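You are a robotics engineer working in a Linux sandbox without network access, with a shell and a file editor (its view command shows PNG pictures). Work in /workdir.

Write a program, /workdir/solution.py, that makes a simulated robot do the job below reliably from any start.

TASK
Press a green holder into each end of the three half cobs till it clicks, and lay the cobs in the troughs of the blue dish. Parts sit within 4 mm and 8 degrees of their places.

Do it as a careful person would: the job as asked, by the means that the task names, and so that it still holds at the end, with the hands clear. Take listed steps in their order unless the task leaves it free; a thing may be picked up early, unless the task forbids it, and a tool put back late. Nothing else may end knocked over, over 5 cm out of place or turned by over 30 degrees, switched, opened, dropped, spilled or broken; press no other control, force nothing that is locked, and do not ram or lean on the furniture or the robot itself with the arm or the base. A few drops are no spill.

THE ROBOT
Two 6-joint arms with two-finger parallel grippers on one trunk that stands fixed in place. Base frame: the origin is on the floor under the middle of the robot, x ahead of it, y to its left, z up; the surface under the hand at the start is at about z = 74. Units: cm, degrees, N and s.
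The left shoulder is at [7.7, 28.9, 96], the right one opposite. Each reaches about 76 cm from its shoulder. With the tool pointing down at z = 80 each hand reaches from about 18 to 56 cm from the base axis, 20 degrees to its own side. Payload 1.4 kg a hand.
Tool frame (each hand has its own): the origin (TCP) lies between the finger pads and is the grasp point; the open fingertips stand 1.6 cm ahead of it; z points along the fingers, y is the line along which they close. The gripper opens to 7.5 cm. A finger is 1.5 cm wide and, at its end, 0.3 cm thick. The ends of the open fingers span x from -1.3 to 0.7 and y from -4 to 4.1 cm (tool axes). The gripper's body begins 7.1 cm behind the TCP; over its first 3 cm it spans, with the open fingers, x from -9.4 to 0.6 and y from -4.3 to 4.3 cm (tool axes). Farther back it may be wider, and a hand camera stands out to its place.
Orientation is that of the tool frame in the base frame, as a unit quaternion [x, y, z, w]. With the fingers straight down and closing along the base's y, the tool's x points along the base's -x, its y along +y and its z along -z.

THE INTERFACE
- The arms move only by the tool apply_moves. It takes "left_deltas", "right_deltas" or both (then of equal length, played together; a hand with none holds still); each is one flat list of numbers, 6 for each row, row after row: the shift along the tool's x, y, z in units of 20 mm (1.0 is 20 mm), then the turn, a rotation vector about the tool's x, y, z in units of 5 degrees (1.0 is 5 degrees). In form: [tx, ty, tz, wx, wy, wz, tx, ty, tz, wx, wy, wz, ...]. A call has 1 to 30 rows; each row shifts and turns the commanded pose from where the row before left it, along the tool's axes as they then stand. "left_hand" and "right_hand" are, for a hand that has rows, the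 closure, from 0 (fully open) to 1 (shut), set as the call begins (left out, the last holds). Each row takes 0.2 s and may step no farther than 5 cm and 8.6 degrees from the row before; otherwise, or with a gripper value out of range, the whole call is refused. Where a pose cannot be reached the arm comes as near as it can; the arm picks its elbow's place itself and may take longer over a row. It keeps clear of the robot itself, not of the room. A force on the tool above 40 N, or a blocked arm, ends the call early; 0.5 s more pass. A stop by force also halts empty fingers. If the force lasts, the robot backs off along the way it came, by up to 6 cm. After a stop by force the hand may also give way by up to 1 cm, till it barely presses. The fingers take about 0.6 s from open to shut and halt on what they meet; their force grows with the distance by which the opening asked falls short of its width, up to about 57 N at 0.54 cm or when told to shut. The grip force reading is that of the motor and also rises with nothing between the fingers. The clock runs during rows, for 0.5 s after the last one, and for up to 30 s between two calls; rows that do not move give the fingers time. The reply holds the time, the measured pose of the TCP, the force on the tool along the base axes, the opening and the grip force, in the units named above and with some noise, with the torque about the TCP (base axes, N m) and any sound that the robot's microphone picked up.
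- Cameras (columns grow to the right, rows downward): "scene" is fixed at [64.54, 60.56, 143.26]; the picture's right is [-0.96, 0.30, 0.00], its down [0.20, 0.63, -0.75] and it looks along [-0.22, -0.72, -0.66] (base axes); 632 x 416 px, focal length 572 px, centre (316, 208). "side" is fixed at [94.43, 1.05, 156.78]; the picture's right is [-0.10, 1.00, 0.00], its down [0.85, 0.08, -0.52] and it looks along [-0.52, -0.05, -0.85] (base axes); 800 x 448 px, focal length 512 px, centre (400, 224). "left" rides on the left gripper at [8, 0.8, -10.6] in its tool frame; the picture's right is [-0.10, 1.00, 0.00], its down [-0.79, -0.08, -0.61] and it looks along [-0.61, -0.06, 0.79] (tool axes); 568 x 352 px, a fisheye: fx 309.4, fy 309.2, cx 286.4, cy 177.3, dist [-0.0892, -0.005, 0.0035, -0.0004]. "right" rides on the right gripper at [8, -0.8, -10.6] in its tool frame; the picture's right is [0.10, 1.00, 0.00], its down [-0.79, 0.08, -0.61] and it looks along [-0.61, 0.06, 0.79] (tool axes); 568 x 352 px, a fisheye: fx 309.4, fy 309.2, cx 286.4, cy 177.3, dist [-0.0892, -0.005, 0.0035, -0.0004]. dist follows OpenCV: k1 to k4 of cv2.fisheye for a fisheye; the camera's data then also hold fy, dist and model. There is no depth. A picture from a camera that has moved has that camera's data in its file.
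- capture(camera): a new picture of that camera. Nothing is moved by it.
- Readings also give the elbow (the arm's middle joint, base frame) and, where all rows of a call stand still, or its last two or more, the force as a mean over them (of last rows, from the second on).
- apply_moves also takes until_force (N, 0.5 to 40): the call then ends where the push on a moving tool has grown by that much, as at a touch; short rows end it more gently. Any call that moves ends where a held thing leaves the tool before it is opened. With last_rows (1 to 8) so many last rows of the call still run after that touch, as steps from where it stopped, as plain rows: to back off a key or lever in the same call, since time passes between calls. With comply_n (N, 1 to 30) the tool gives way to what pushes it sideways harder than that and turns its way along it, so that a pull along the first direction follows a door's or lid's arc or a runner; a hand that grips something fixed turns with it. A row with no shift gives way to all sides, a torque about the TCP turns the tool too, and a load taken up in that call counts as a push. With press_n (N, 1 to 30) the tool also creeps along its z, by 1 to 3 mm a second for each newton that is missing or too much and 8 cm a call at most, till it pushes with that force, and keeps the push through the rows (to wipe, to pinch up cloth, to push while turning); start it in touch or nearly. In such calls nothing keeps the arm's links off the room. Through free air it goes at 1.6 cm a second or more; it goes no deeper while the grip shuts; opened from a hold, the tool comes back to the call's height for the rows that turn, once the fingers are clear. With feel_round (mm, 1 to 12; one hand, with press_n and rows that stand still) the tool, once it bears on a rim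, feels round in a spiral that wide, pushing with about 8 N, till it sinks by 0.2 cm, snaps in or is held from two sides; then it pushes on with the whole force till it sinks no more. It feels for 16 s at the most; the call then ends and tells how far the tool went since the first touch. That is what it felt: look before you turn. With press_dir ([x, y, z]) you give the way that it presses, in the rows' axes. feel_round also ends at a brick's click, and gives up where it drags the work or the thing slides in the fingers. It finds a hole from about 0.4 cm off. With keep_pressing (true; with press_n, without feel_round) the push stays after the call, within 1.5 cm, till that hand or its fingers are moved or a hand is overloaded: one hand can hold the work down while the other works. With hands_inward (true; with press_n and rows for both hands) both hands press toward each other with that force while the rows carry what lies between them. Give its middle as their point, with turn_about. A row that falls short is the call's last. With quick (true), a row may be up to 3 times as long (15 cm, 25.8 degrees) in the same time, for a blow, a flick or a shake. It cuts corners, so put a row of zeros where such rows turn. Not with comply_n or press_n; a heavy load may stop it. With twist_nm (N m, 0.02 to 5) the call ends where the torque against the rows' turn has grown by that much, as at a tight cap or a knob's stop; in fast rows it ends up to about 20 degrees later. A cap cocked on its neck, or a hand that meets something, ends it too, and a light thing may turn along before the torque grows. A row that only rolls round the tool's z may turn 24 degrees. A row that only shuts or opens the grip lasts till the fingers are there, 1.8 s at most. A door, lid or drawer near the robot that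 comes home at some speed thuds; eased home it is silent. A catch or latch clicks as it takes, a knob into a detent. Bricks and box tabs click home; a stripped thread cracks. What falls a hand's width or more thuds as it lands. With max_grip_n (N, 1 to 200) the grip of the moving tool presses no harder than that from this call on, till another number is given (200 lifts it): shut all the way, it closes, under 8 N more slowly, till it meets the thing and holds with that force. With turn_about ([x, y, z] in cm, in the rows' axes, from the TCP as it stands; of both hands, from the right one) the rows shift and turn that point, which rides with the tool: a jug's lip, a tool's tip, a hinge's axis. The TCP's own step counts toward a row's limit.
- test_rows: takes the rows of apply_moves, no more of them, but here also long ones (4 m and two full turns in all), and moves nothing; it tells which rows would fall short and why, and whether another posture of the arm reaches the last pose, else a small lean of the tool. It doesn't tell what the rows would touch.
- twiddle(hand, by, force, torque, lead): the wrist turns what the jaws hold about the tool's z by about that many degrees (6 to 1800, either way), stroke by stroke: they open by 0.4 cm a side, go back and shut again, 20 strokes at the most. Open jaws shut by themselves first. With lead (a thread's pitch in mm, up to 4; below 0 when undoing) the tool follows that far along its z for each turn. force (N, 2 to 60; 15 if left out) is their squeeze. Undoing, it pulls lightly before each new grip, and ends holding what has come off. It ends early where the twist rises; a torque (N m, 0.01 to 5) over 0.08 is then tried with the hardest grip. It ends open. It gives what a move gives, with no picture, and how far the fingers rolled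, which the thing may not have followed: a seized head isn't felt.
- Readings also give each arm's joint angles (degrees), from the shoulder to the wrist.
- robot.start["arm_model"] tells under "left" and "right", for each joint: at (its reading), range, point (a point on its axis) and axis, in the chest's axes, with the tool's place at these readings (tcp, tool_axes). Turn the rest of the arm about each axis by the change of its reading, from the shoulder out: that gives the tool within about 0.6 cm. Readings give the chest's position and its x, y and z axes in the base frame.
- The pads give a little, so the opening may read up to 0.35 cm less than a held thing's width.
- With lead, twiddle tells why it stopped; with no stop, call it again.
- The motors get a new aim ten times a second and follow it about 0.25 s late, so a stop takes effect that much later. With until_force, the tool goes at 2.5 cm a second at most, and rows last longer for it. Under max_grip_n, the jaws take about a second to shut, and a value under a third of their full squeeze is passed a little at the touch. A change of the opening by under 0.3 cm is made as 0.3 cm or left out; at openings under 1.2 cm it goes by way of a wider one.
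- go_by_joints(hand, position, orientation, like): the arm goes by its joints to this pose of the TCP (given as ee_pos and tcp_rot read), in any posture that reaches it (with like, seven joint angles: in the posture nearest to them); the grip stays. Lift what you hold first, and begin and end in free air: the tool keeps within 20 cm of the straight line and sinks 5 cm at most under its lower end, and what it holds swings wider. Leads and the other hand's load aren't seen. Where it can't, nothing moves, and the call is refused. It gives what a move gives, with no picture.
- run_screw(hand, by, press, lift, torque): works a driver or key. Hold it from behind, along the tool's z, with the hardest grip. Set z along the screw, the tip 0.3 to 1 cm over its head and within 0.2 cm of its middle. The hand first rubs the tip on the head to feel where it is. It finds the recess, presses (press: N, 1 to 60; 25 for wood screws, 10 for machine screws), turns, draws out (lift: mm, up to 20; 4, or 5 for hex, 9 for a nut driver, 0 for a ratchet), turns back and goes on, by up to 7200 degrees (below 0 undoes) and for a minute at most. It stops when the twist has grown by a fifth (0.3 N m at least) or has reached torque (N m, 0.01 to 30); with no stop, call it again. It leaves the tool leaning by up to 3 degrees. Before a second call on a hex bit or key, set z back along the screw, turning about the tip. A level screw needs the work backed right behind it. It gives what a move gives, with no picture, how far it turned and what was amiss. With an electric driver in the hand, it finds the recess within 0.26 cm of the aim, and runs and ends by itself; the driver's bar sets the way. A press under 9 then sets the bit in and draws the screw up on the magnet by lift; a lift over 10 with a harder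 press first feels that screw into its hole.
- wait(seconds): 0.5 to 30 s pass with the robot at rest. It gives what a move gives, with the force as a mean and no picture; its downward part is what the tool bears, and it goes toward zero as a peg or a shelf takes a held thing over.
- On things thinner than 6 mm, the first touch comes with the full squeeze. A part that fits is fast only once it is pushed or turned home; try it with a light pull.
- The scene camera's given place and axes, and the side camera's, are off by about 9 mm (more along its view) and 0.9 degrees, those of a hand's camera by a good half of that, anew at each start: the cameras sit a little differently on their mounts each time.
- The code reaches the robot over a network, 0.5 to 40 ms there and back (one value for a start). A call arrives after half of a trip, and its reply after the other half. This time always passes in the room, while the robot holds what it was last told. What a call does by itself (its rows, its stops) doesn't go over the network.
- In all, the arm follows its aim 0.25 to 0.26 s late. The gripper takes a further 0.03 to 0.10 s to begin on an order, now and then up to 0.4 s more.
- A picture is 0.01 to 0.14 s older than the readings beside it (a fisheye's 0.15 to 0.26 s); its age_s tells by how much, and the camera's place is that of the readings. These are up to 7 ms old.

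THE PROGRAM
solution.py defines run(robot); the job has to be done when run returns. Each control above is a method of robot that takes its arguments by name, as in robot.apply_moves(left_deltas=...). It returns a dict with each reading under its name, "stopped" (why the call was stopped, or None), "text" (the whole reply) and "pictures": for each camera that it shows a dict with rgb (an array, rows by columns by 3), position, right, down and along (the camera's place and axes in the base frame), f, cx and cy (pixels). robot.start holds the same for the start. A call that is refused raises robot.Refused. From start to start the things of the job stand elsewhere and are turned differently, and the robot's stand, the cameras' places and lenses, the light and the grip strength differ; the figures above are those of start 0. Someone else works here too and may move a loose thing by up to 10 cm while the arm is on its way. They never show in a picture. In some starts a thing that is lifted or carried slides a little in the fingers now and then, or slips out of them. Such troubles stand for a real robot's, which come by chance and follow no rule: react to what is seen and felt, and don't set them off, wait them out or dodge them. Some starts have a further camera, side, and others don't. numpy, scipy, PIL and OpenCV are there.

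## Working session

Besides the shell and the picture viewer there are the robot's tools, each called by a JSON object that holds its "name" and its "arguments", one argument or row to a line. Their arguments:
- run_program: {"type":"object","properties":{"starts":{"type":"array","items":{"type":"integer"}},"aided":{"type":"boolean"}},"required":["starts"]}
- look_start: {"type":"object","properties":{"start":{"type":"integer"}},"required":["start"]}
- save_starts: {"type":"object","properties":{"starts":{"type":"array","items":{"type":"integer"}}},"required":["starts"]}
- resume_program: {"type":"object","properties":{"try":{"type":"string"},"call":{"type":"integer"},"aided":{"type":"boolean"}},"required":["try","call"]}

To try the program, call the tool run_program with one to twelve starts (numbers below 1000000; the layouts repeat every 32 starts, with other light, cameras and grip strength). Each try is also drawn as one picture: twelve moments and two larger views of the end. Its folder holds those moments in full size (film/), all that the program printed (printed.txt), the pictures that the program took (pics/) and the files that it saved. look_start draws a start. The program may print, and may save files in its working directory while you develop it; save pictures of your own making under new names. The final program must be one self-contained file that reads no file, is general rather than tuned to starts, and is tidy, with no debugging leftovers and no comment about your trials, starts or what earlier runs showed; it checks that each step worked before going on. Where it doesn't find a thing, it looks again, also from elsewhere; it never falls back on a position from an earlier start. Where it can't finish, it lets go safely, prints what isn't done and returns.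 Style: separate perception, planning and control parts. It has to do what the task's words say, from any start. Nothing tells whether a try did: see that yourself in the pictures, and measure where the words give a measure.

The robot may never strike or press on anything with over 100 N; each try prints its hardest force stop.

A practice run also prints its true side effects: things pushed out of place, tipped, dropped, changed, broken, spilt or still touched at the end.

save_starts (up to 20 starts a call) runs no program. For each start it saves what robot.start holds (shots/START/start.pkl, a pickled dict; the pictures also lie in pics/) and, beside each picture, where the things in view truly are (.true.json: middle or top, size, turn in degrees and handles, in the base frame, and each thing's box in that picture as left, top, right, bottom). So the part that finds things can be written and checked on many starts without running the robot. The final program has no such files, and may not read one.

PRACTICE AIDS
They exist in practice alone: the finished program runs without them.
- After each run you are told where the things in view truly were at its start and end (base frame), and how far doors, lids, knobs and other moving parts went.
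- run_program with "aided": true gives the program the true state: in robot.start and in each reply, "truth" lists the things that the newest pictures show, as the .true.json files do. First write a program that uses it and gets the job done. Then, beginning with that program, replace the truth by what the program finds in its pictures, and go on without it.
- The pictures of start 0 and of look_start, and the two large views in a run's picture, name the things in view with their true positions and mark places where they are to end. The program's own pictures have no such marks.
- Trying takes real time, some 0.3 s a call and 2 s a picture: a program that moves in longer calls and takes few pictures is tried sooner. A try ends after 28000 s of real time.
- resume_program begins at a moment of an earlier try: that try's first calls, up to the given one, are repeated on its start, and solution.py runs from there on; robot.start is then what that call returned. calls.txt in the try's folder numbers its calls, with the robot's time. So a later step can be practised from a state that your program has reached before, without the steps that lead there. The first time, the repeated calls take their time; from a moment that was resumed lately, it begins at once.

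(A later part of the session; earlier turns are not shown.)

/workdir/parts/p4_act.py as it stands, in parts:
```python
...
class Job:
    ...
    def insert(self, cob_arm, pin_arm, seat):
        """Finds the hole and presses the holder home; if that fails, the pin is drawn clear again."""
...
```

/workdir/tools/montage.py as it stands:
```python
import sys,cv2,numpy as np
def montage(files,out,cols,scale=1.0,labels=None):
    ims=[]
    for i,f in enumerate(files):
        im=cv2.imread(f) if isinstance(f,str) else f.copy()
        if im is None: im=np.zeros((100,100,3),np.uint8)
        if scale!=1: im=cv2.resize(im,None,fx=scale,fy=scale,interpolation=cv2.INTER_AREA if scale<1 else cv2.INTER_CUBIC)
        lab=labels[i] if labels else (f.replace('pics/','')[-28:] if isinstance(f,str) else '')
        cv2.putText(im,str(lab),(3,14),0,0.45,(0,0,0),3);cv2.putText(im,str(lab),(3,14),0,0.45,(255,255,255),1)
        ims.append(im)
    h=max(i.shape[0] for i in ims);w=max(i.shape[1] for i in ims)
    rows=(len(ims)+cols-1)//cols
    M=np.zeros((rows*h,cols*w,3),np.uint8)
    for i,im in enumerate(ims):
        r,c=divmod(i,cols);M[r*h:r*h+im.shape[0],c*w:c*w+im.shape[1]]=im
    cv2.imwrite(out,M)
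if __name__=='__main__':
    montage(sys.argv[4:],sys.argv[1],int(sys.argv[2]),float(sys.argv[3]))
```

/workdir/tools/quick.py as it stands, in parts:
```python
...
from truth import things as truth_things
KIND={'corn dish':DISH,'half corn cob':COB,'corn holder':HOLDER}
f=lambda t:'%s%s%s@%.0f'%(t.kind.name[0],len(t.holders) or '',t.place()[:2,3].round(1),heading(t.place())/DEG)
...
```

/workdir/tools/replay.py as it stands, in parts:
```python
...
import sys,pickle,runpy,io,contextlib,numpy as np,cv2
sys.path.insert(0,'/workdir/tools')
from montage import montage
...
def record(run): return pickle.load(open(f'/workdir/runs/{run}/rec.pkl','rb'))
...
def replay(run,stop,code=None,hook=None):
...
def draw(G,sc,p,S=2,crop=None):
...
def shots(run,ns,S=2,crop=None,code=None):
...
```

```bash
cd /workdir && cat parts/p2_see.py | sed -n 1,420p
```

```text
# ======================================================================================
# Perception: pictures, and one estimate of the things, the cameras and the arms
# ======================================================================================

FINGERTIP = Kind('fingertip', 0, 0, (),
                 np.r_[grid((-.33, .62), (0, .26), [1.55]), grid((-3.6, .62), (0, .8), [-1.8])], [])
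COLOUR_LIMITS = {HOLDER: .1, COB: .3, DISH: .3, FINGERTIP: .8}
GLOSS = {DISH: .5}                      # share of that limit to which reflections may thin the colour at an edge
FRINGES = {HOLDER: .63}                 # pixels by which the colour ends short of the edge
ROUGHNESS = {HOLDER: .06, COB: .14}     # cm by which ribs and kernels leave the outline
LYING_ROUGHNESS = {HOLDER: .17, COB: .14}       # a holder may also lie on an edge
HOLE_NOISE = .04
SHRINKING = (1, 1, .5, .25, .1, 0)      # of the search for edges, round by round
ROAMING = 14.0                          # how far beside the other parts a lost thing is looked for
LEAFLET_LEAN = 30 * DEG


def spread(lengths, degrees):
    return np.r_[np.broadcast_to(lengths, 3), np.radians(np.broadcast_to(degrees, 3))]


ROOT_SPREAD = spread((1, .4, .4), (.5, 1, .3))
ZERO_SPREAD = np.radians([.6, .8, .8, 3, 2.5, 2.5])
PLAY_SPREAD = np.radians([.1, .08, .1, .2, .15, .15])
MOUNT_SPREAD = spread((.2, .2, .7), .35)
STAND_SPREAD = spread((.5, .5, 1.2), .7)
LYING_SPREAD = spread((.6, .6, .01), (.05, .05, 7))
PROPPED_SPREAD = spread((.6, .6, .5), (.05, 4, 7))
NUDGED_SPREAD = spread((.25, .25, .01), (.05, .05, 3))
GRIPPED_SPREAD = spread((.12, .02, .1), (.05, .7, .4))
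SLIDING_SPREAD = spread((.3, .01, .45), (.01, 8, .1))


def camera_pose(data):
    pose = shift(*data['position'])
    pose[:3, :3] = Rotation.from_matrix(np.array([data['right'], data['down'], data['along']]).T).as_matrix()
    return pose


def sample(image, pixels):
    """Interpolated values of a one-channel image at pixels (..., 2)."""
    flat = pixels.reshape(-1, 2).astype(np.float32)
    rows = np.resize(flat, (len(flat) // 1000 + 1, 1000, 2)) if len(flat) > 1000 else flat[None]
    values = cv2.remap(image, rows, None, cv2.INTER_LINEAR, borderMode=cv2.BORDER_REPLICATE) if len(flat) else flat
    return values.ravel()[:len(flat)].reshape(pixels.shape[:-1])


class Picture:
    """A camera's picture, its lens, and for each kind of thing an image of how much of its colour is there."""

    def __init__(self, camera, data):
        self.camera = camera
        self.pose = camera_pose(data)
        self.focal = np.array([data['f'], data.get('fy', data['f'])])
        self.centre = np.array([data['cx'], data['cy']])
        self.fisheye = data['dist'] if data.get('model') == 'fisheye' else None
        self.size = np.array(data['rgb'].shape[1::-1])
        self.postures = {}      # arm -> (readings, opening) when it was taken
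        self.robot = {}         # arm -> its bodies then
        red, green, blue = cv2.split(self.balanced(np.asarray(data['rgb'], np.float32)))
        self.light = green + 15
        self.colour = {HOLDER: green - np.maximum(red, blue), COB: np.minimum(red, 1.2 * green) - blue,
                       DISH: blue - red, FINGERTIP: np.float32(np.percentile(green, 80)) - green}

    @staticmethod
    def balanced(rgb):
        """The picture with its bright, nearly grey parts made grey."""
        some = rgb[::4, ::4].reshape(-1, 3) + 1
        cast = np.log(some / some[:, 1:2])
        grey = (some[:, 1] > .45 * np.percentile(some[:, 1], 95)) & (abs(cast - (.1, 0, -.15)) < .3).all(1)
        return rgb / np.exp(np.median(cast[grey], 0)).astype(np.float32) if grey.sum() > 200 else rgb

    def is_close_up(self, thing):
        """Whether the thing is held in the hand that took the picture."""
        return bool(thing and thing.arm and thing.arm.name == self.camera)

    def project(self, points):
        """Pixels of points in the camera's frame."""
        if self.fisheye is None:
            return points[..., :2] / np.maximum(points[..., 2:], 1e-3) * self.focal + self.centre
        radius = np.hypot(points[..., X], points[..., Y]) + 1e-9
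        angle = np.arctan2(radius, points[..., Z])
        bent = np.where(angle < 1.3, angle * np.polyval([*self.fisheye[::-1], 1], angle ** 2), 9)
        return points[..., :2] * (bent / radius)[..., None] * self.focal + self.centre

    def pixels(self, points):
        return self.project(transform(inverse(self.pose), points))

    def within(self, pixels):
        inside = ((pixels > 4) & (pixels < self.size - 5)).all(-1)
        return inside if self.fisheye is None else inside & (np.linalg.norm(pixels - self.centre, axis=-1) < 285)

    def shows(self, kind, pixels):
        return sample(self.colour[kind], pixels) > COLOUR_LIMITS[kind] * sample(self.light, pixels)

    def contour(self, kind, place):
        """Points round the silhouette of a thing: in its own frame, as pixels, and their outward normals."""
        seen = inverse(self.pose) @ place
        points = transform(seen, kind.outline)
        towards = unit(points.mean(0))
        depth = points @ towards
        if depth.min() < .3 or towards[Z] < .25:
            return None
        across = unit(np.cross((0, 1, 0), towards))
        flat = np.c_[points @ across, points @ np.cross(towards, across)] / depth[:, None]
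        corners = cv2.convexHull(flat.astype(np.float32), returnPoints=False)[:, 0]
        corners = kind.outline[np.r_[corners, corners[0]]]
        sides = np.linalg.norm(np.diff(self.project(transform(seen, corners)), axis=0), axis=1)
        run = np.r_[0, np.cumsum(np.minimum(sides, 400) + 1e-9)]
        count = int(np.clip(run[-1] / 4, 14, 90))
        at = (np.arange(count) + .5) / count * run[-1]
        side = np.searchsorted(run, at) - 1
        along = corners[side + 1] - corners[side]
        local = corners[side] + along * ((at - run[side]) / np.diff(run)[side])[:, None]
        pixels = self.project(transform(seen, local))
        way = unit(self.project(transform(seen, local + 1e-3 * unit(along))) - pixels)
        return local, pixels, np.c_[way[:, 1], -way[:, 0]], run[-1]

    def edges(self, kind, pixels, normals, reach):
        """How far along each normal the kind's colour ends, and whether it does so within reach."""
        steps = np.arange(-reach - 3, reach + 3.01, .5)
        lines = pixels[:, None] + steps[:, None] * normals[:, None]
        beside = np.c_[normals[:, 1], -normals[:, 0]][:, None]
        colour = sum(sample(self.colour[kind], lines + k * beside) for k in (-1, 0, 1)) / 3
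        limit = COLOUR_LIMITS[kind] * sample(self.light, lines)
        inner = (colour[:, :-12] + colour[:, 1:-11] + colour[:, 2:-10]) / 3
        outer = (colour[:, 12:] + colour[:, 11:-1] + colour[:, 10:-2]) / 3
        ends = (inner > GLOSS.get(kind, 1) * limit[:, 1:-11]) & (outer < np.minimum(.45 * inner, limit[:, 11:-1]))
        strength = ends * (colour[:, 4:-8] - colour[:, 8:-4]) * np.exp(-.5 * (steps[6:-6] / reach) ** 2)
        best = strength.argmax(1)
        profile = np.take_along_axis(colour, best[:, None] + np.arange(13), 1)
        fall = np.maximum(-np.diff(profile), 0) ** 2
        offsets = steps[6:-6][best] + fall @ ((np.arange(12) - 5.5) / 2) / (fall.sum(1) + 1e-6)
        return offsets + FRINGES.get(kind, 0), (strength.max(1) > 0) & self.within(pixels + offsets[:, None] * normals)

    def dark_spot(self, face):
        """Pixel of the hole near the origin of a cob's end face, which is this pose's y-z plane; None if there is none."""
        cell, steps = .04, np.arange(-45, 46)
        across = np.stack(np.broadcast_arrays(0, steps[:, None], steps), -1) * cell
        light = sample(self.light, self.pixels(transform(face, across)))
        smooth = cv2.GaussianBlur(light, None, .06 / cell)
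        ring = np.array([np.roll(smooth, way.round().astype(int), (0, 1)) for way in lathe([(0, .45 / cell)], 8)[:, 1:]])
        around = np.minimum(np.sort(ring, 0)[2], np.maximum(ring[:4], ring[4:]).min(0))
        ratio = np.where(np.linalg.norm(across, axis=-1) < 1.2, smooth / around, 1)
        best = np.unravel_index(ratio.argmin(), ratio.shape)
        if ratio[best] > .55:
            return None
        dark = np.maximum((smooth[best] + 2 * around[best]) / 3 - light, 0) * (np.linalg.norm(across - across[best], axis=-1) < .3)
        return self.pixels(transform(face, np.tensordot(dark, across)[None] / dark.sum()))[0]

    def gradients(self, points):
        """How the pixels of points (n, 3) change as these move along the base's axes: (n, 3, 2)."""
        return (self.pixels(points[:, None] + 1e-3 * np.eye(3)) - self.pixels(points)[:, None]) * 1e3

    def thin_line(self, points):
        """Contrast, against both of its sides, of a pin that would lie along these points."""
        pixels = self.pixels(points)
        way = unit(pixels[-1] - pixels[0])
        across = np.array([way[1], -way[0]])
        half = max(2.2, .35 * self.focal[0] / np.linalg.norm(points[0] - self.pose[:3, 3]))
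        offsets = np.array([-half, 0, half])[:, None] + np.linspace(-.5, .5, 5) * half
        left, middle, right = sample(self.light, pixels + offsets[..., None, None] * across)
        ridge = (abs(2 * middle - left - right) - abs(left - right)) / (left + right)
        return np.clip(ridge, 0, .3).mean(1).max()


def on_outline(kind, local):
    """Leaves out where a convex outline is untrue: over the dish's notches, and where a fingertip was cut off."""
    if kind is DISH:
        from_trough = abs((local[:, Y] + TROUGH_PITCH / 2) % TROUGH_PITCH - TROUGH_PITCH / 2)
        return (local[:, Z] < 0) | (abs(local[:, X]) < 6) | (from_trough > 2.7)
    return local[:, Z] > -1.2 if kind is FINGERTIP else np.ones(len(local), bool)


@dataclass
class Edges:
    """The edges found round one outline."""
    rows: np.ndarray        # how their expected places change with the unknowns
    offsets: np.ndarray     # found less expected, in pixels
    receding: np.ndarray    # how they change if the thing moves away from the camera
    reach: int
    visible: int
    matched: int

    def weights(self, close_up):
        """Blur and light make a whole outline look a little larger or smaller; up close its size tells no distance."""
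        weights = np.diag(1 / (((self.reach / 4) ** 2 + self.offsets ** 2) * .3 * max(1, len(self.offsets) / 12)))
        for mode in (np.full(len(self.offsets), .3), self.receding * close_up):
            weighted = weights @ mode
            weights = weights - np.outer(weighted, weighted) / (mode @ weighted + 1)
        return weights


class Filter:
    """A Kalman filter over some Unknowns."""

    def __init__(self):
        self.unknowns = []
        self.covariance = np.zeros((0, 0))

    def add(self, value, deviation):
        self.unknowns.append(Unknown(value, len(self.unknowns)))
        self.covariance = np.pad(self.covariance, (0, 6))
        self.loosen(self.unknowns[-1], deviation)
        return self.unknowns[-1]

    def loosen(self, unknown, deviation, keep=1.0):
        """Adds uncertainty to an unknown, keeping the given share of what was there."""
        self.covariance[unknown.slot] *= keep
        self.covariance[:, unknown.slot] *= keep
        self.covariance[unknown.slot, unknown.slot] += np.diag(deviation ** 2)

    def chain(self, place, slopes, unknown):
        """Appends an unknown pose to a place; slopes give the place's twist for a change of the state."""
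        place = place @ unknown.value
        slopes = np.zeros((6, len(self.covariance))) if slopes is None else slopes.copy()
        slopes[:, unknown.slot] += adjoint(place)
        return place, slopes

    def update(self, measure, rounds):
        """Iterated update; measure(round) yields (rows, weights, offsets) at the present values."""
        before = [Unknown(unknown.value, k) for k, unknown in enumerate(self.unknowns)]
        step = np.zeros(len(self.covariance))
        for setting in rounds:
            information, pull = np.zeros_like(self.covariance), np.zeros_like(step)
            for rows, weights, offsets in measure(setting):
                information += rows.T @ weights @ rows
                pull += rows.T @ weights @ offsets
            after = np.linalg.solve(np.eye(len(step)) + self.covariance @ information, self.covariance)
            step = after @ (pull + information @ step)
            for unknown, old in zip(self.unknowns, before):
                unknown.value = old.changed(step[unknown.slot])
        self.covariance = (after + after.T) / 2

    def save(self):
        return [unknown.value for unknown in self.unknowns], self.covariance.copy()

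    def restore(self, saved):
        self.covariance = saved[1].copy()
        for unknown, value in zip(self.unknowns, saved[0]):
            unknown.value = value


class Scene:
    """All that is known of the arms, the cameras, the things and the room."""

    def __init__(self, start):
        self.filter = Filter()
        add = self.filter.add
        self.arms = [Arm(name, add(shift(6, 30 * side, 96), ROOT_SPREAD), add(np.zeros(6), ZERO_SPREAD),
                         add(np.zeros(6), PLAY_SPREAD)) for name, side in (('left', 1), ('right', -1))]
        self.read(start)
        self.seen_at = {arm: arm.readings for arm in self.arms}
        self.nominal_mounts = {arm.name: inverse(read_pose(start, arm)) @ camera_pose(start['pictures'][arm.name])
                               for arm in self.arms}
        self.cameras = {name: add(mount, MOUNT_SPREAD) for name, mount in self.nominal_mounts.items()}
        self.fixed = sorted(set(start['pictures']) - set(self.cameras), key=lambda name: name != 'scene')
        self.cameras.update({name: add(camera_pose(start['pictures'][name]), STAND_SPREAD) for name in self.fixed})
        self.missing = [Thing(kind, add(np.eye(4), LYING_SPREAD))
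                        for kind in (DISH, COB, HOLDER) for _ in range(kind.count)]
        self.dish = self.missing[0]
        self.things = []
        self.prior = self.filter.covariance.copy()
        self.footprints = np.zeros((0, 2))
        self.patch = self.fence = None
        self.all_seen = False
        self.fixtures = []

    def read(self, reply):
        for arm in self.arms:
            arm.readings = solve_joints(arm.nominal_root, read_pose(reply, arm))
            arm.opening = max(float(reply[arm.name + '_opening']), 0.0)

    def picture(self, camera, data):
        picture = Picture(camera, data)
        for arm in self.arms:
            readings = arm.readings
            if arm.name == camera:
                readings = solve_joints(arm.nominal_root, picture.pose @ inverse(self.nominal_mounts[camera]))
            picture.postures[arm] = readings, arm.opening
        self.place_robot(picture)
        return picture

    # ---- the state of the job

    def other(self, arm):
        return self.arms[arm is self.arms[0]]

    def loose(self, kind):
        return [thing for thing in self.things if thing.kind is kind and thing.arm is None]

    def troughs(self):
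        return [self.dish.place() @ trough for trough in TROUGHS]

    def misfit(self, cob):
        """Distance and angle by which a cob lies off the nearest trough, which by itself centres it sideways."""
        local = min((inverse(trough) @ cob.place() for trough in self.troughs()),
                    key=lambda pose: np.linalg.norm(pose[:3, 3]))
        return np.linalg.norm(local[:3, 3] * (1, .6, .4)), np.arccos(min(abs(local[X, X]), 1))

    def is_done(self, cob):
        distance, angle = self.misfit(cob)
        return cob.arm is None and len(cob.holders) == 2 and distance < .22 + .06 * cob.layings and angle < 5 * DEG

    def free_troughs(self, cob):
        others = [body for thing in self.things if thing.arm is None and thing not in (cob, self.dish)
                  for body in thing.bodies()]
        return [trough for trough in self.troughs() if clearance(transform(trough, COB.solids[0].balls), others) > 0]

    def put(self, thing, place):
        """Notes that a thing lies at about this place: on the table, or else on the dish."""
        thing.arm, thing.misses = None, 0
        local = inverse(self.dish.place()) @ place
        on_dish = thing is not self.dish and (abs(local[:2, 3]) < DISH.half_size[:2]).all()
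        height = TABLE + thing.kind.half_size[Z] + on_dish * (TROUGHS[0][Z, 3] + DISH.half_size[Z] - COB.half_size[Z])
        roll = inverse(upright(place)) @ place if thing.kind is COB else np.eye(4)
        thing.holders = {end: roll @ seat for end, seat in thing.holders.items()}
        thing.pose.value = shift(*place[:2, 3], height) @ rot(Z, heading(place))
        self.filter.loosen(thing.pose, PROPPED_SPREAD if on_dish else LYING_SPREAD, 0)

    def attach(self, thing, arm):
        """Notes that the arm's fingers have centred a thing between them; a holder that seems thick lay on an edge."""
        held = inverse(arm.tool()) @ thing.place()
        axis, across = unit(held[:3, X] * (1, 0, 1)), np.array([0, np.sign(held[Y, Y]), 0])
        pose = shift(held[X, 3], 0, held[Z, 3])
        pose[:3, :3] = np.c_[axis, across, np.cross(axis, across)]
        if thing.kind is HOLDER and arm.opening > 2 * HOLDER.half_size[Y] + .1:
            pose = pose @ rot(X, np.pi / 4)
        thing.pose.value, thing.arm, arm.load = pose, arm, thing
        self.filter.loosen(thing.pose, GRIPPED_SPREAD, 0)

    def detach(self, arm):
        thing, arm.load = arm.load, None
        self.put(thing, thing.place())
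        return thing

    def join(self, cob, end, seat, arm):
        """Notes that the holder in an arm's hand now sits in the cob."""
        cob.holders[end] = seat
        self.things.remove(arm.load)
        arm.load = None

    def turn_round(self, cob):
        """Swaps the names of a cob's ends."""
        cob.holders = {-end: rot(Z, np.pi) @ seat for end, seat in cob.holders.items()}
        self.put(cob, cob.place() @ rot(Z, np.pi))

    def unsettle(self, thing):
        """Allows that a lying thing may have moved a little, so that the next picture places it anew."""
        self.filter.loosen(thing.pose, NUDGED_SPREAD)

    def lose(self, thing):
        if thing.arm:
            self.detach(thing.arm)
        self.things.remove(thing)
        self.missing.append(thing)

    # ---- refining it by a picture

    def place_robot(self, picture):
        """Puts camera and arms where they were for a picture; returns (place, slopes) of the camera and the tools."""
        tools = {}
        for arm, (readings, opening) in picture.postures.items():
            joints = readings + arm.error(readings)
            frames = arm.frames(joints)
            slopes = np.zeros((6, len(self.filter.covariance)))
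            slopes[:, arm.root.slot] = adjoint(arm.root.value)
            slopes[:, arm.zero.slot] = slopes[:, arm.play.slot] = joint_twists(frames)
            tools[arm.name] = frames[-1], slopes
            picture.robot[arm] = arm.bodies(joints, opening)
        camera = self.filter.chain(*tools.get(picture.camera, (np.eye(4), None)), self.cameras[picture.camera])
        picture.pose = camera[0]
        return camera, tools

    def placed(self, tools):
        """The place and slopes of each thing, given those of the tools."""
        return {thing: self.filter.chain(*(tools[thing.arm.name] if thing.arm else (np.eye(4), None)), thing.pose)
                for thing in self.things}

    def screen(self, picture, placed, thing, skip=None):
        """The bodies that may hide a part of a thing: robot and other parts, but not the hand that holds it close."""
        bodies = [body for arm, some in picture.robot.items() for body in some
                  if not (arm is thing.arm and picture.is_close_up(thing))]
        return bodies + [(kind.solids[0], placed[other][0] @ local) for other in self.things if other is not self.dish
                         for k, (kind, local) in enumerate(other.parts()) if (other, k) != (thing, skip)]

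    def marks(self, picture, tools):
        """The outlines that a picture may show: (thing, kind, place, slopes, bodies that may hide it)."""
        placed = self.placed(tools)
        for thing, (place, slopes) in placed.items():
            for k, (kind, local) in enumerate(thing.parts()[:1 if picture.is_close_up(thing) else None]):
                yield thing, kind, place @ local, slopes, self.screen(picture, placed, thing, k)
        for arm, (_, opening) in picture.postures.items():
            if arm.name == picture.camera and not arm.load and opening > 2.5:
                for side in (-1, 1):
                    place = tools[arm.name][0] @ shift(y=side * opening / 2) @ np.diag([1., side, 1, 1])
                    yield None, FINGERTIP, place, tools[arm.name][1], []

    def find_holes(self, picture):
        """(cob, end, pixel) for the open holes of held cobs that the picture shows from near by."""
        placed = self.placed(self.place_robot(picture)[1])
        eye, holes = picture.pose[:3, 3], []
        for cob, end in itertools.product([thing for thing in placed if thing.arm and thing.kind is COB], (-1, 1)):
            face = placed[cob][0] @ mouth(end)
            point, ray = face[None, :3, 3], face[:3, 3] - eye
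            if (end not in cob.holders and np.linalg.norm(ray) < 30 and unit(ray) @ face[:3, X] > .4
                    and picture.within(picture.pixels(point))[0]
                    and not hidden(eye, point, self.screen(picture, placed, cob, 0), 0)[0]):
                holes.append((cob, end, picture.dark_spot(face)))
        return [hole for hole in holes if hole[2] is not None]

    def trace(self, picture, kind, place, slopes, screen, roughness, shrink):
        """Finds a thing's edges near its expected outline; None if too little of that is in view."""
        contour = picture.contour(kind, place)
        if contour is None:
            return None
        local, pixels, normals, length = contour
        points = transform(place, local)
        visible = picture.within(pixels) & on_outline(kind, local)
        if visible.sum() >= 4:
```

```bash
cd /workdir && cat parts/p2_see.py | sed -n 420,711p
```

```text
        if visible.sum() >= 4:
            visible[visible] = ~hidden(picture.pose[:3, 3], points[visible], screen, .12 if shrink < .3 else .3)
        if visible.sum() < 4:
            return None
        points, pixels, normals = points[visible], pixels[visible], normals[visible]
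        gradient = (picture.gradients(points) * normals[:, None]).sum(-1)
        rows = np.c_[gradient, np.cross(points, gradient)] @ slopes
        tolerance = max(1.5, roughness * np.linalg.norm(gradient, axis=1).mean())
        doubt = np.sqrt(((rows @ self.filter.covariance) * rows).sum(1).max())
        reach = round(max(2 * tolerance, shrink * min(3 * doubt, .1 * length, 40)))
        offsets, found = picture.edges(kind, pixels, normals, reach)
        receding = gradient @ (place[:3, 3] - picture.pose[:3, 3])
        return Edges(rows[found], offsets[found], receding[found], reach, len(points),
                     (abs(offsets[found]) < tolerance).sum())

    def age(self, picture):
        """The play in a joint is another one the farther the arm has moved since the last picture."""
        for arm, (readings, _) in picture.postures.items():
            keep = np.exp(-np.linalg.norm(readings - self.seen_at[arm]) / .5)
            arm.play.value = arm.play.value * keep
            self.filter.loosen(arm.play, PLAY_SPREAD * np.sqrt(1.01 - keep ** 2), keep)
            self.seen_at[arm] = readings

    def evidence(self, picture, holes, shrink, tally, doubted):
        """Yields (rows, weights, offsets) of what a picture shows, and tallies the edges matched for each thing."""
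        (_, camera_slopes), tools = self.place_robot(picture)
        tally.clear()
        for thing, kind, place, slopes, screen in self.marks(picture, tools):
            roughness = (ROUGHNESS if thing and thing.arm else LYING_ROUGHNESS).get(kind, 0)
            edges = self.trace(picture, kind, place, slopes - camera_slopes, screen, roughness, shrink)
            if edges:
                tally[thing] = tally.get(thing, 0) + np.array([edges.matched, edges.visible])
                if thing not in doubted and len(edges.offsets) >= 4:
                    yield edges.rows, edges.weights(picture.is_close_up(thing)), edges.offsets
        placed = self.placed(tools)
        for cob, end, pixel in holes:
            place, slopes = placed[cob]
            point = (place @ mouth(end))[None, :3, 3]
            gradient = picture.gradients(point)[0].T
            yield (np.c_[gradient, np.cross(point, gradient)] @ (slopes - camera_slopes),
                   np.eye(2) / (HOLE_NOISE * np.linalg.norm(gradient[0])) ** 2, pixel - picture.pixels(point)[0])

    def observe(self, picture):
        """Refines everything by a picture, and notes which things it confirms."""
        self.age(picture)
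        holes, tally, doubted = self.find_holes(picture), {}, set()
        saved = self.filter.save()
        for _ in range(2):
            self.filter.restore(saved)
            self.filter.update(lambda shrink: self.evidence(picture, holes, shrink, tally, doubted), SHRINKING)
            wrong = {thing for thing, (matched, visible) in tally.items() if matched < .4 * visible and thing}
            if wrong <= doubted:
                break
            doubted |= wrong
        self.place_robot(picture)
        for thing in self.things:
            matched, visible = tally.get(thing, (0, 0))
            thing.match = matched / visible if visible >= 8 else np.nan
            if thing.match > .55:
                thing.misses = 0
                if thing.kind is HOLDER and thing.arm is None:
                    self.find_pin(picture, thing)
            elif thing.match < .3:
                thing.misses += 1

    def observe_load(self, picture, thing):
        """The same, but gives up the known place of a thing in the hand if it has clearly slid."""
        self.age(picture)
        saved, before = self.save(), thing.pose.value
        self.filter.loosen(thing.pose, SLIDING_SPREAD)
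        self.observe(picture)
        slide = to_step(inverse(before) @ thing.pose.value)
        if np.linalg.norm(slide[:3]) < .2 and np.linalg.norm(slide[3:]) < 4 * DEG:
            self.restore(saved)
            self.observe(picture)

    def save(self):
        return self.filter.save(), {thing: (thing.misses, thing.pin_votes) for thing in self.things}

    def restore(self, saved):
        """Takes back what pictures have told since the state was saved."""
        self.filter.restore(saved[0])
        for thing, counts in saved[1].items():
            thing.misses, thing.pin_votes = counts

    def find_pin(self, picture, holder):
        """Weighs on which end of a holder the picture shows the pin, and turns the holder round if need be."""
        screen = [body for bodies in picture.robot.values() for body in bodies] + [(HOLDER.solids[0], holder.place())]
        screen += [body for thing in self.things if thing is not holder and thing.kind is not DISH
                   for body in thing.bodies()]
        contrast = {}
        for end in (-1, 1):
            points = transform(holder.place(), grid(end * np.linspace(2.2, 3.6, 9), [0], [0]))
            pixels = picture.pixels(points)
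            if (picture.within(pixels).all() and np.linalg.norm(pixels[-1] - pixels[0]) > 5
                    and not hidden(picture.pose[:3, 3], points, screen, .15).any()):
                contrast[end] = picture.thin_line(points)
        holder.pin_votes += sum(end * (value - .04) for end, value in contrast.items())
        if holder.pin_votes < 0:
            holder.pin_votes *= -1
            holder.pose.value = holder.pose.value @ rot(Z, np.pi)
            self.filter.loosen(holder.pose, spread((.15, .15, .01), (.05, .05, 3)), 0)

    # ---- finding things

    def colour_share(self, kind, pictures, points):
        """For each point, the share of the pictures that could show it which have the kind's colour there.

        Cobs may lie in the dish, so their colour speaks for the dish too.
        """
        coloured, views = np.zeros(len(points)), np.zeros(len(points))
        covering = [thing for thing in self.things if thing is not self.dish and (thing.arm or kind is not DISH)]
        for picture in pictures:
            pixels = picture.pixels(points)
            seen = np.flatnonzero(picture.within(pixels))
            placed = self.placed(self.place_robot(picture)[1])
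            screen = [body for thing in covering for body in thing.bodies(placed[thing][0])]
            screen += [body for bodies in picture.robot.values() for body in bodies]
            seen = seen[~hidden(picture.pose[:3, 3], points[seen], screen, .3)]
            views[seen] += 1
            coloured[seen] += picture.shows(kind, pixels[seen]) + .6 * (kind is DISH) * picture.shows(COB, pixels[seen])
        return coloured / (views + .2)

    def search(self, kind, pictures):
        """Poses on the table, best first, at which the pictures agree on something of the kind's colour and size."""
        cell = .5 if kind is DISH else .3
        middle, half = ((45, 0), 80) if kind is DISH else (self.dish.place()[:2, 3], 45)
        xs, ys = (np.arange(centre - half, centre + half, cell) for centre in middle)
        points = np.stack(np.broadcast_arrays(xs[:, None], ys, TABLE + kind.half_size[Z]), -1)
        share = np.zeros(points.shape[:2], np.float32)
        near = self.outside(points, self.patch) < ROAMING if self.all_seen else share == 0
        share[near] = self.colour_share(kind, pictures, points[near])
        size, rim = np.array(kind.half_size[:2]), .3 * kind.half_size[Y] + .5
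        steps = np.arange(1, (np.linalg.norm(size) + rim) / cell + 2) * cell
        steps = np.r_[-steps[::-1], 0, steps]
        turns = np.arange(0, 180, 6) * DEG
        scores = []
        for turn in turns:
            local = np.stack(np.meshgrid(steps, steps, indexing='ij'), -1) @ rot(Z, turn)[:2, :2]
            beyond = (abs(local) - size).max(-1)
            inside, around = beyond < -.2, (beyond > .3) & (beyond < rim + .3)
            scores.append(cv2.filter2D(share, -1, inside / inside.sum() - around / around.sum()))
        score, turn = np.max(scores, 0), turns[np.argmax(scores, 0)]
        poses = []
        for _ in range(kind.count + 3):
            best = np.unravel_index(score.argmax(), score.shape)
            if score[best] < .35:
                break
            poses.append(shift(*points[best]) @ rot(Z, turn[best]))
            local = transform(inverse(poses[-1]), points)[..., :2]
            score[(abs(local) < size + .8 * size.min()).all(-1)] = 0
        return poses

    def lacks(self, kind):
        return [thing for thing in self.missing if thing.kind is kind]

    def take_up(self, kind, place, pictures):
        """Supposes that a missing thing, the one that was last nearest, lies at this place."""
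        thing = min(self.lacks(kind), key=lambda thing: np.linalg.norm(thing.place()[:3, 3] - place[:3, 3]))
        if len(thing.holders) == 1:
            handle = transform(*thing.holders.values(), grid((-1, 0, 1), [0], [0]))
            place = max((place, place @ rot(Z, np.pi)),
                        key=lambda pose: self.colour_share(HOLDER, pictures, transform(pose, handle)).sum())
        elif place[:3, X] @ thing.place()[:3, X] < 0:
            place = place @ rot(Z, np.pi)
        self.put(thing, place)
        thing.pin_votes, thing.pin_looks = 0.0, 0
        self.missing.remove(thing)
        self.things.append(thing)
        return thing

    def support(self, place, pictures):
        """How well the pictures would bear out the missing dish at about this place."""
        saved, matches = self.save(), []
        self.take_up(DISH, place, pictures)
        for picture in pictures:
            self.observe(picture)
            matches.append(self.dish.match)
        self.lose(self.dish)
        self.restore(saved)
        return np.nansum(np.array(matches) - .4)

    def find(self, pictures, kinds=(DISH, COB, HOLDER)):
        """Takes up those missing things whose colour and edges the pictures show."""
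        for kind in kinds:
            places = self.search(kind, pictures) if self.lacks(kind) else []
            if kind is DISH and self.lacks(kind):
                places += [self.dish.place()] * self.all_seen
                places = sorted(places, key=lambda place: self.support(place, pictures))[-1:]
            while places and self.lacks(kind):
                supposed = [self.take_up(kind, places.pop(0), pictures) for _ in self.lacks(kind)[:len(places)]]
                values, covariance = self.filter.save()
                misses = {thing: thing.misses for thing in self.things}
                self.confirm(pictures, supposed)
                for thing, count in misses.items():
                    thing.misses = min(thing.misses, count)
                if set(supposed) & set(self.things):
                    values = self.filter.save()[0]
                self.filter.restore((values, covariance))

    def confirm(self, pictures, things):
        """Refines everything by the pictures, and drops those of the things that they do not bear out."""
        matches = []
        for picture in pictures:
            self.observe(picture)
            matches.append([thing.match for thing in things])
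        for thing, values in zip(things, np.transpose(matches)):
            if (values > .55).sum() <= (values < .3).sum():
                self.lose(thing)
        for thing in things[::-1]:
            if thing in self.things and self.is_double(thing):
                self.lose(thing)

    def is_double(self, thing):
        """Whether a thing's middle lies inside another of its kind."""
        others = [(kind.solids[0], other.place() @ local) for other in self.things if other is not thing
                  for kind, local in other.parts() if kind is thing.kind]
        return clearance(np.r_[thing.place()[:3, 3], 0][None], others) < .4

    def start_over(self):
        """Keeps the present values as a first guess but forgets how sure they were."""
        self.filter.covariance = self.prior.copy()

    # ---- the room

    @staticmethod
    def outside(points, region):
        """How far points lie outside a convex region of the floor plan; negative inside."""
        return (points[..., :2] @ region[:, :2].T + region[:, 2]).max(-1)

    def dish_ahead(self):
        """The dish's pose on the table, turned so that its y points away from the robot."""
        dish = self.dish.place()
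        return shift(*dish[:2, 3], TABLE) @ rot(Z, heading(dish) + (0 if dish[:2, Y] @ dish[:2, 3] > 0 else np.pi))

    def around_dish(self):
        """Points of the table from whose views all of the parts can be seen."""
        return list(transform(self.dish_ahead(), np.array([(0, -4, 0), (-15, -12, 0), (-16, 3, 0), (0, -12, 0),
                                                           (16, 3, 0), (16, -12, 0), (0, 0, 0)], float)))

    def patch_points(self, step):
        low, high = self.footprints.min(0), self.footprints.max(0)
        points = grid(np.arange(low[X], high[X], step), np.arange(low[Y], high[Y], step))
        return points[self.outside(points, self.patch) < -2]

    def map_patch(self):
        """The table surely spans the places where things have lain; the arms stay near that patch and the robot."""
        lying = balls_of([body for thing in self.things if thing.arm is None for body in thing.bodies()])
        rim = lathe([(0, 1)], 8)[:, 1:]
        points = np.r_[self.footprints, (lying[:, None, :2] + rim * lying[:, None, 3:]).reshape(-1, 2)]
        hull = ConvexHull(points)
        self.footprints, self.patch = points[hull.vertices], hull.equations
        self.all_seen |= not self.missing
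        around = (self.footprints[:, None] + 13 * rim).reshape(-1, 2)
        self.fence = ConvexHull(np.r_[around, grid((-25, 40), (-52, 52))]).equations

    def find_leaflet(self, pictures):
        """Walls off the leaflet that leans back behind the dish, at the plane on which the pictures agree best."""
        base = self.dish_ahead()
        options = grid(np.arange(11.5, 21, .5), np.arange(-14, 15, 2) * DEG)
        feet = base @ shift(y=options[:, 0]) @ rot(Z, options[:, 1])
        sheet = transform(feet @ rot(X, -LEAFLET_LEAN), grid(np.arange(-17, 17, .8), [0], np.arange(2, 22, .8)))
        middle = sheet[len(sheet) // 2]
        total, squares, views = np.zeros((3,) + sheet.shape[:2])
        for picture in pictures:
            screen = [body for bodies in picture.robot.values() for body in bodies]
            seen = picture.within(picture.pixels(middle)) & ~hidden(picture.pose[:3, 3], middle, screen, 1)
            ink = cv2.GaussianBlur(np.log(picture.light), None, 1.5)
            ink = sample(ink - cv2.GaussianBlur(ink, None, 12), picture.pixels(sheet[:, seen])).clip(-.3, .3)
            total[:, seen] += ink
            squares[:, seen] += ink ** 2
            views[:, seen] += 1
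        agreement = (total ** 2 - squares).sum(1) / ((squares * (views - 1)).sum(1) + 1e-6)
        self.wall_off(feet[agreement.argmax()] if agreement.max() > .25 else base @ shift(y=options[0, 0]))

    def wall_off(self, foot):
        """Forbids the room behind the leaflet's foot, and beside it behind the farthest part."""
        lying = transform(inverse(foot), balls_of([body for thing in self.things for body in thing.bodies()]))
        self.fixtures = []
        for span in ((-80, -18), (-18, 18), (18, 80)):
            before = lying[(lying[:, X] > span[0] - 2) & (lying[:, X] < span[1] + 2)]
            back = (before[:, Y] + before[:, 3]).max(initial=-1.5) + 1
            self.fixtures.append((box(span, (0, 60), (-40, 36)), foot @ shift(y=back) @ rot(X, -LEAFLET_LEAN)))


def read_pose(reply, arm):
    """The tool's pose as the robot reports it."""
    pose = shift(*reply[arm.name + '_ee_pos'])
    pose[:3, :3] = Rotation.from_quat(reply[arm.name + '_tcp_rot']).as_matrix()
    return pose
```

```bash
cd /workdir && ls runs/022_start5/ && cat > /tmp/v1.py <<'E'
import sys; sys.path.insert(0,'/workdir/tools')
from replay import *
L=record('022_start5')
ims=[]
for n in (308,314,315,316,317,318,319,322):
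    print(n,L[n][0],L[n][1].get('camera'),[ (t['name'],t['centre']) for t in L[n][2].get('truth',[]) if t['name']=='corn holder'][:0])
job,r,G=replay('022_start5',319)
for n in (308,315,319):
    if n in job.shots: ims.append(job.shots[n].rgb[...,::-1])
print(job.shots.keys())
p=job.shots[319]
ims.append(draw(G,job.scene,p,1))
cv2.imwrite('/tmp/a.png',np.vstack([np.hstack(ims[:2]),np.hstack(ims[-2:])]))
E
timeout 300 python3 /tmp/v1.py | tail -12
```

```text
calls.txt
film
film.png
log.txt
pics
printed.txt
rec.pkl
solution.py
308 capture left []
314 apply_moves None []
315 apply_moves None []
316 apply_moves None []
317 apply_moves None []
318 capture right []
319 capture left []
322 capture left []
Trouble: a cob is not where it was
dict_keys([3, 4, 6, 8, 10, 12, 14, 16, 18, 21, 23, 25, 27, 29, 31, 33, 36, 38, 40, 42, 44, 60, 62, 70, 72, 80, 83, 92, 94, 111, 115, 124, 126, 133, 137, 146, 147, 149, 150, 172, 183, 184, 186, 187, 209, 210, 211, 212, 222, 224, 239, 242, 243, 244, 245, 246, 247, 248, 249, 250, 252, 255, 263, 266, 275, 277, 279, 283, 284, 286, 287, 308, 318, 319])
```

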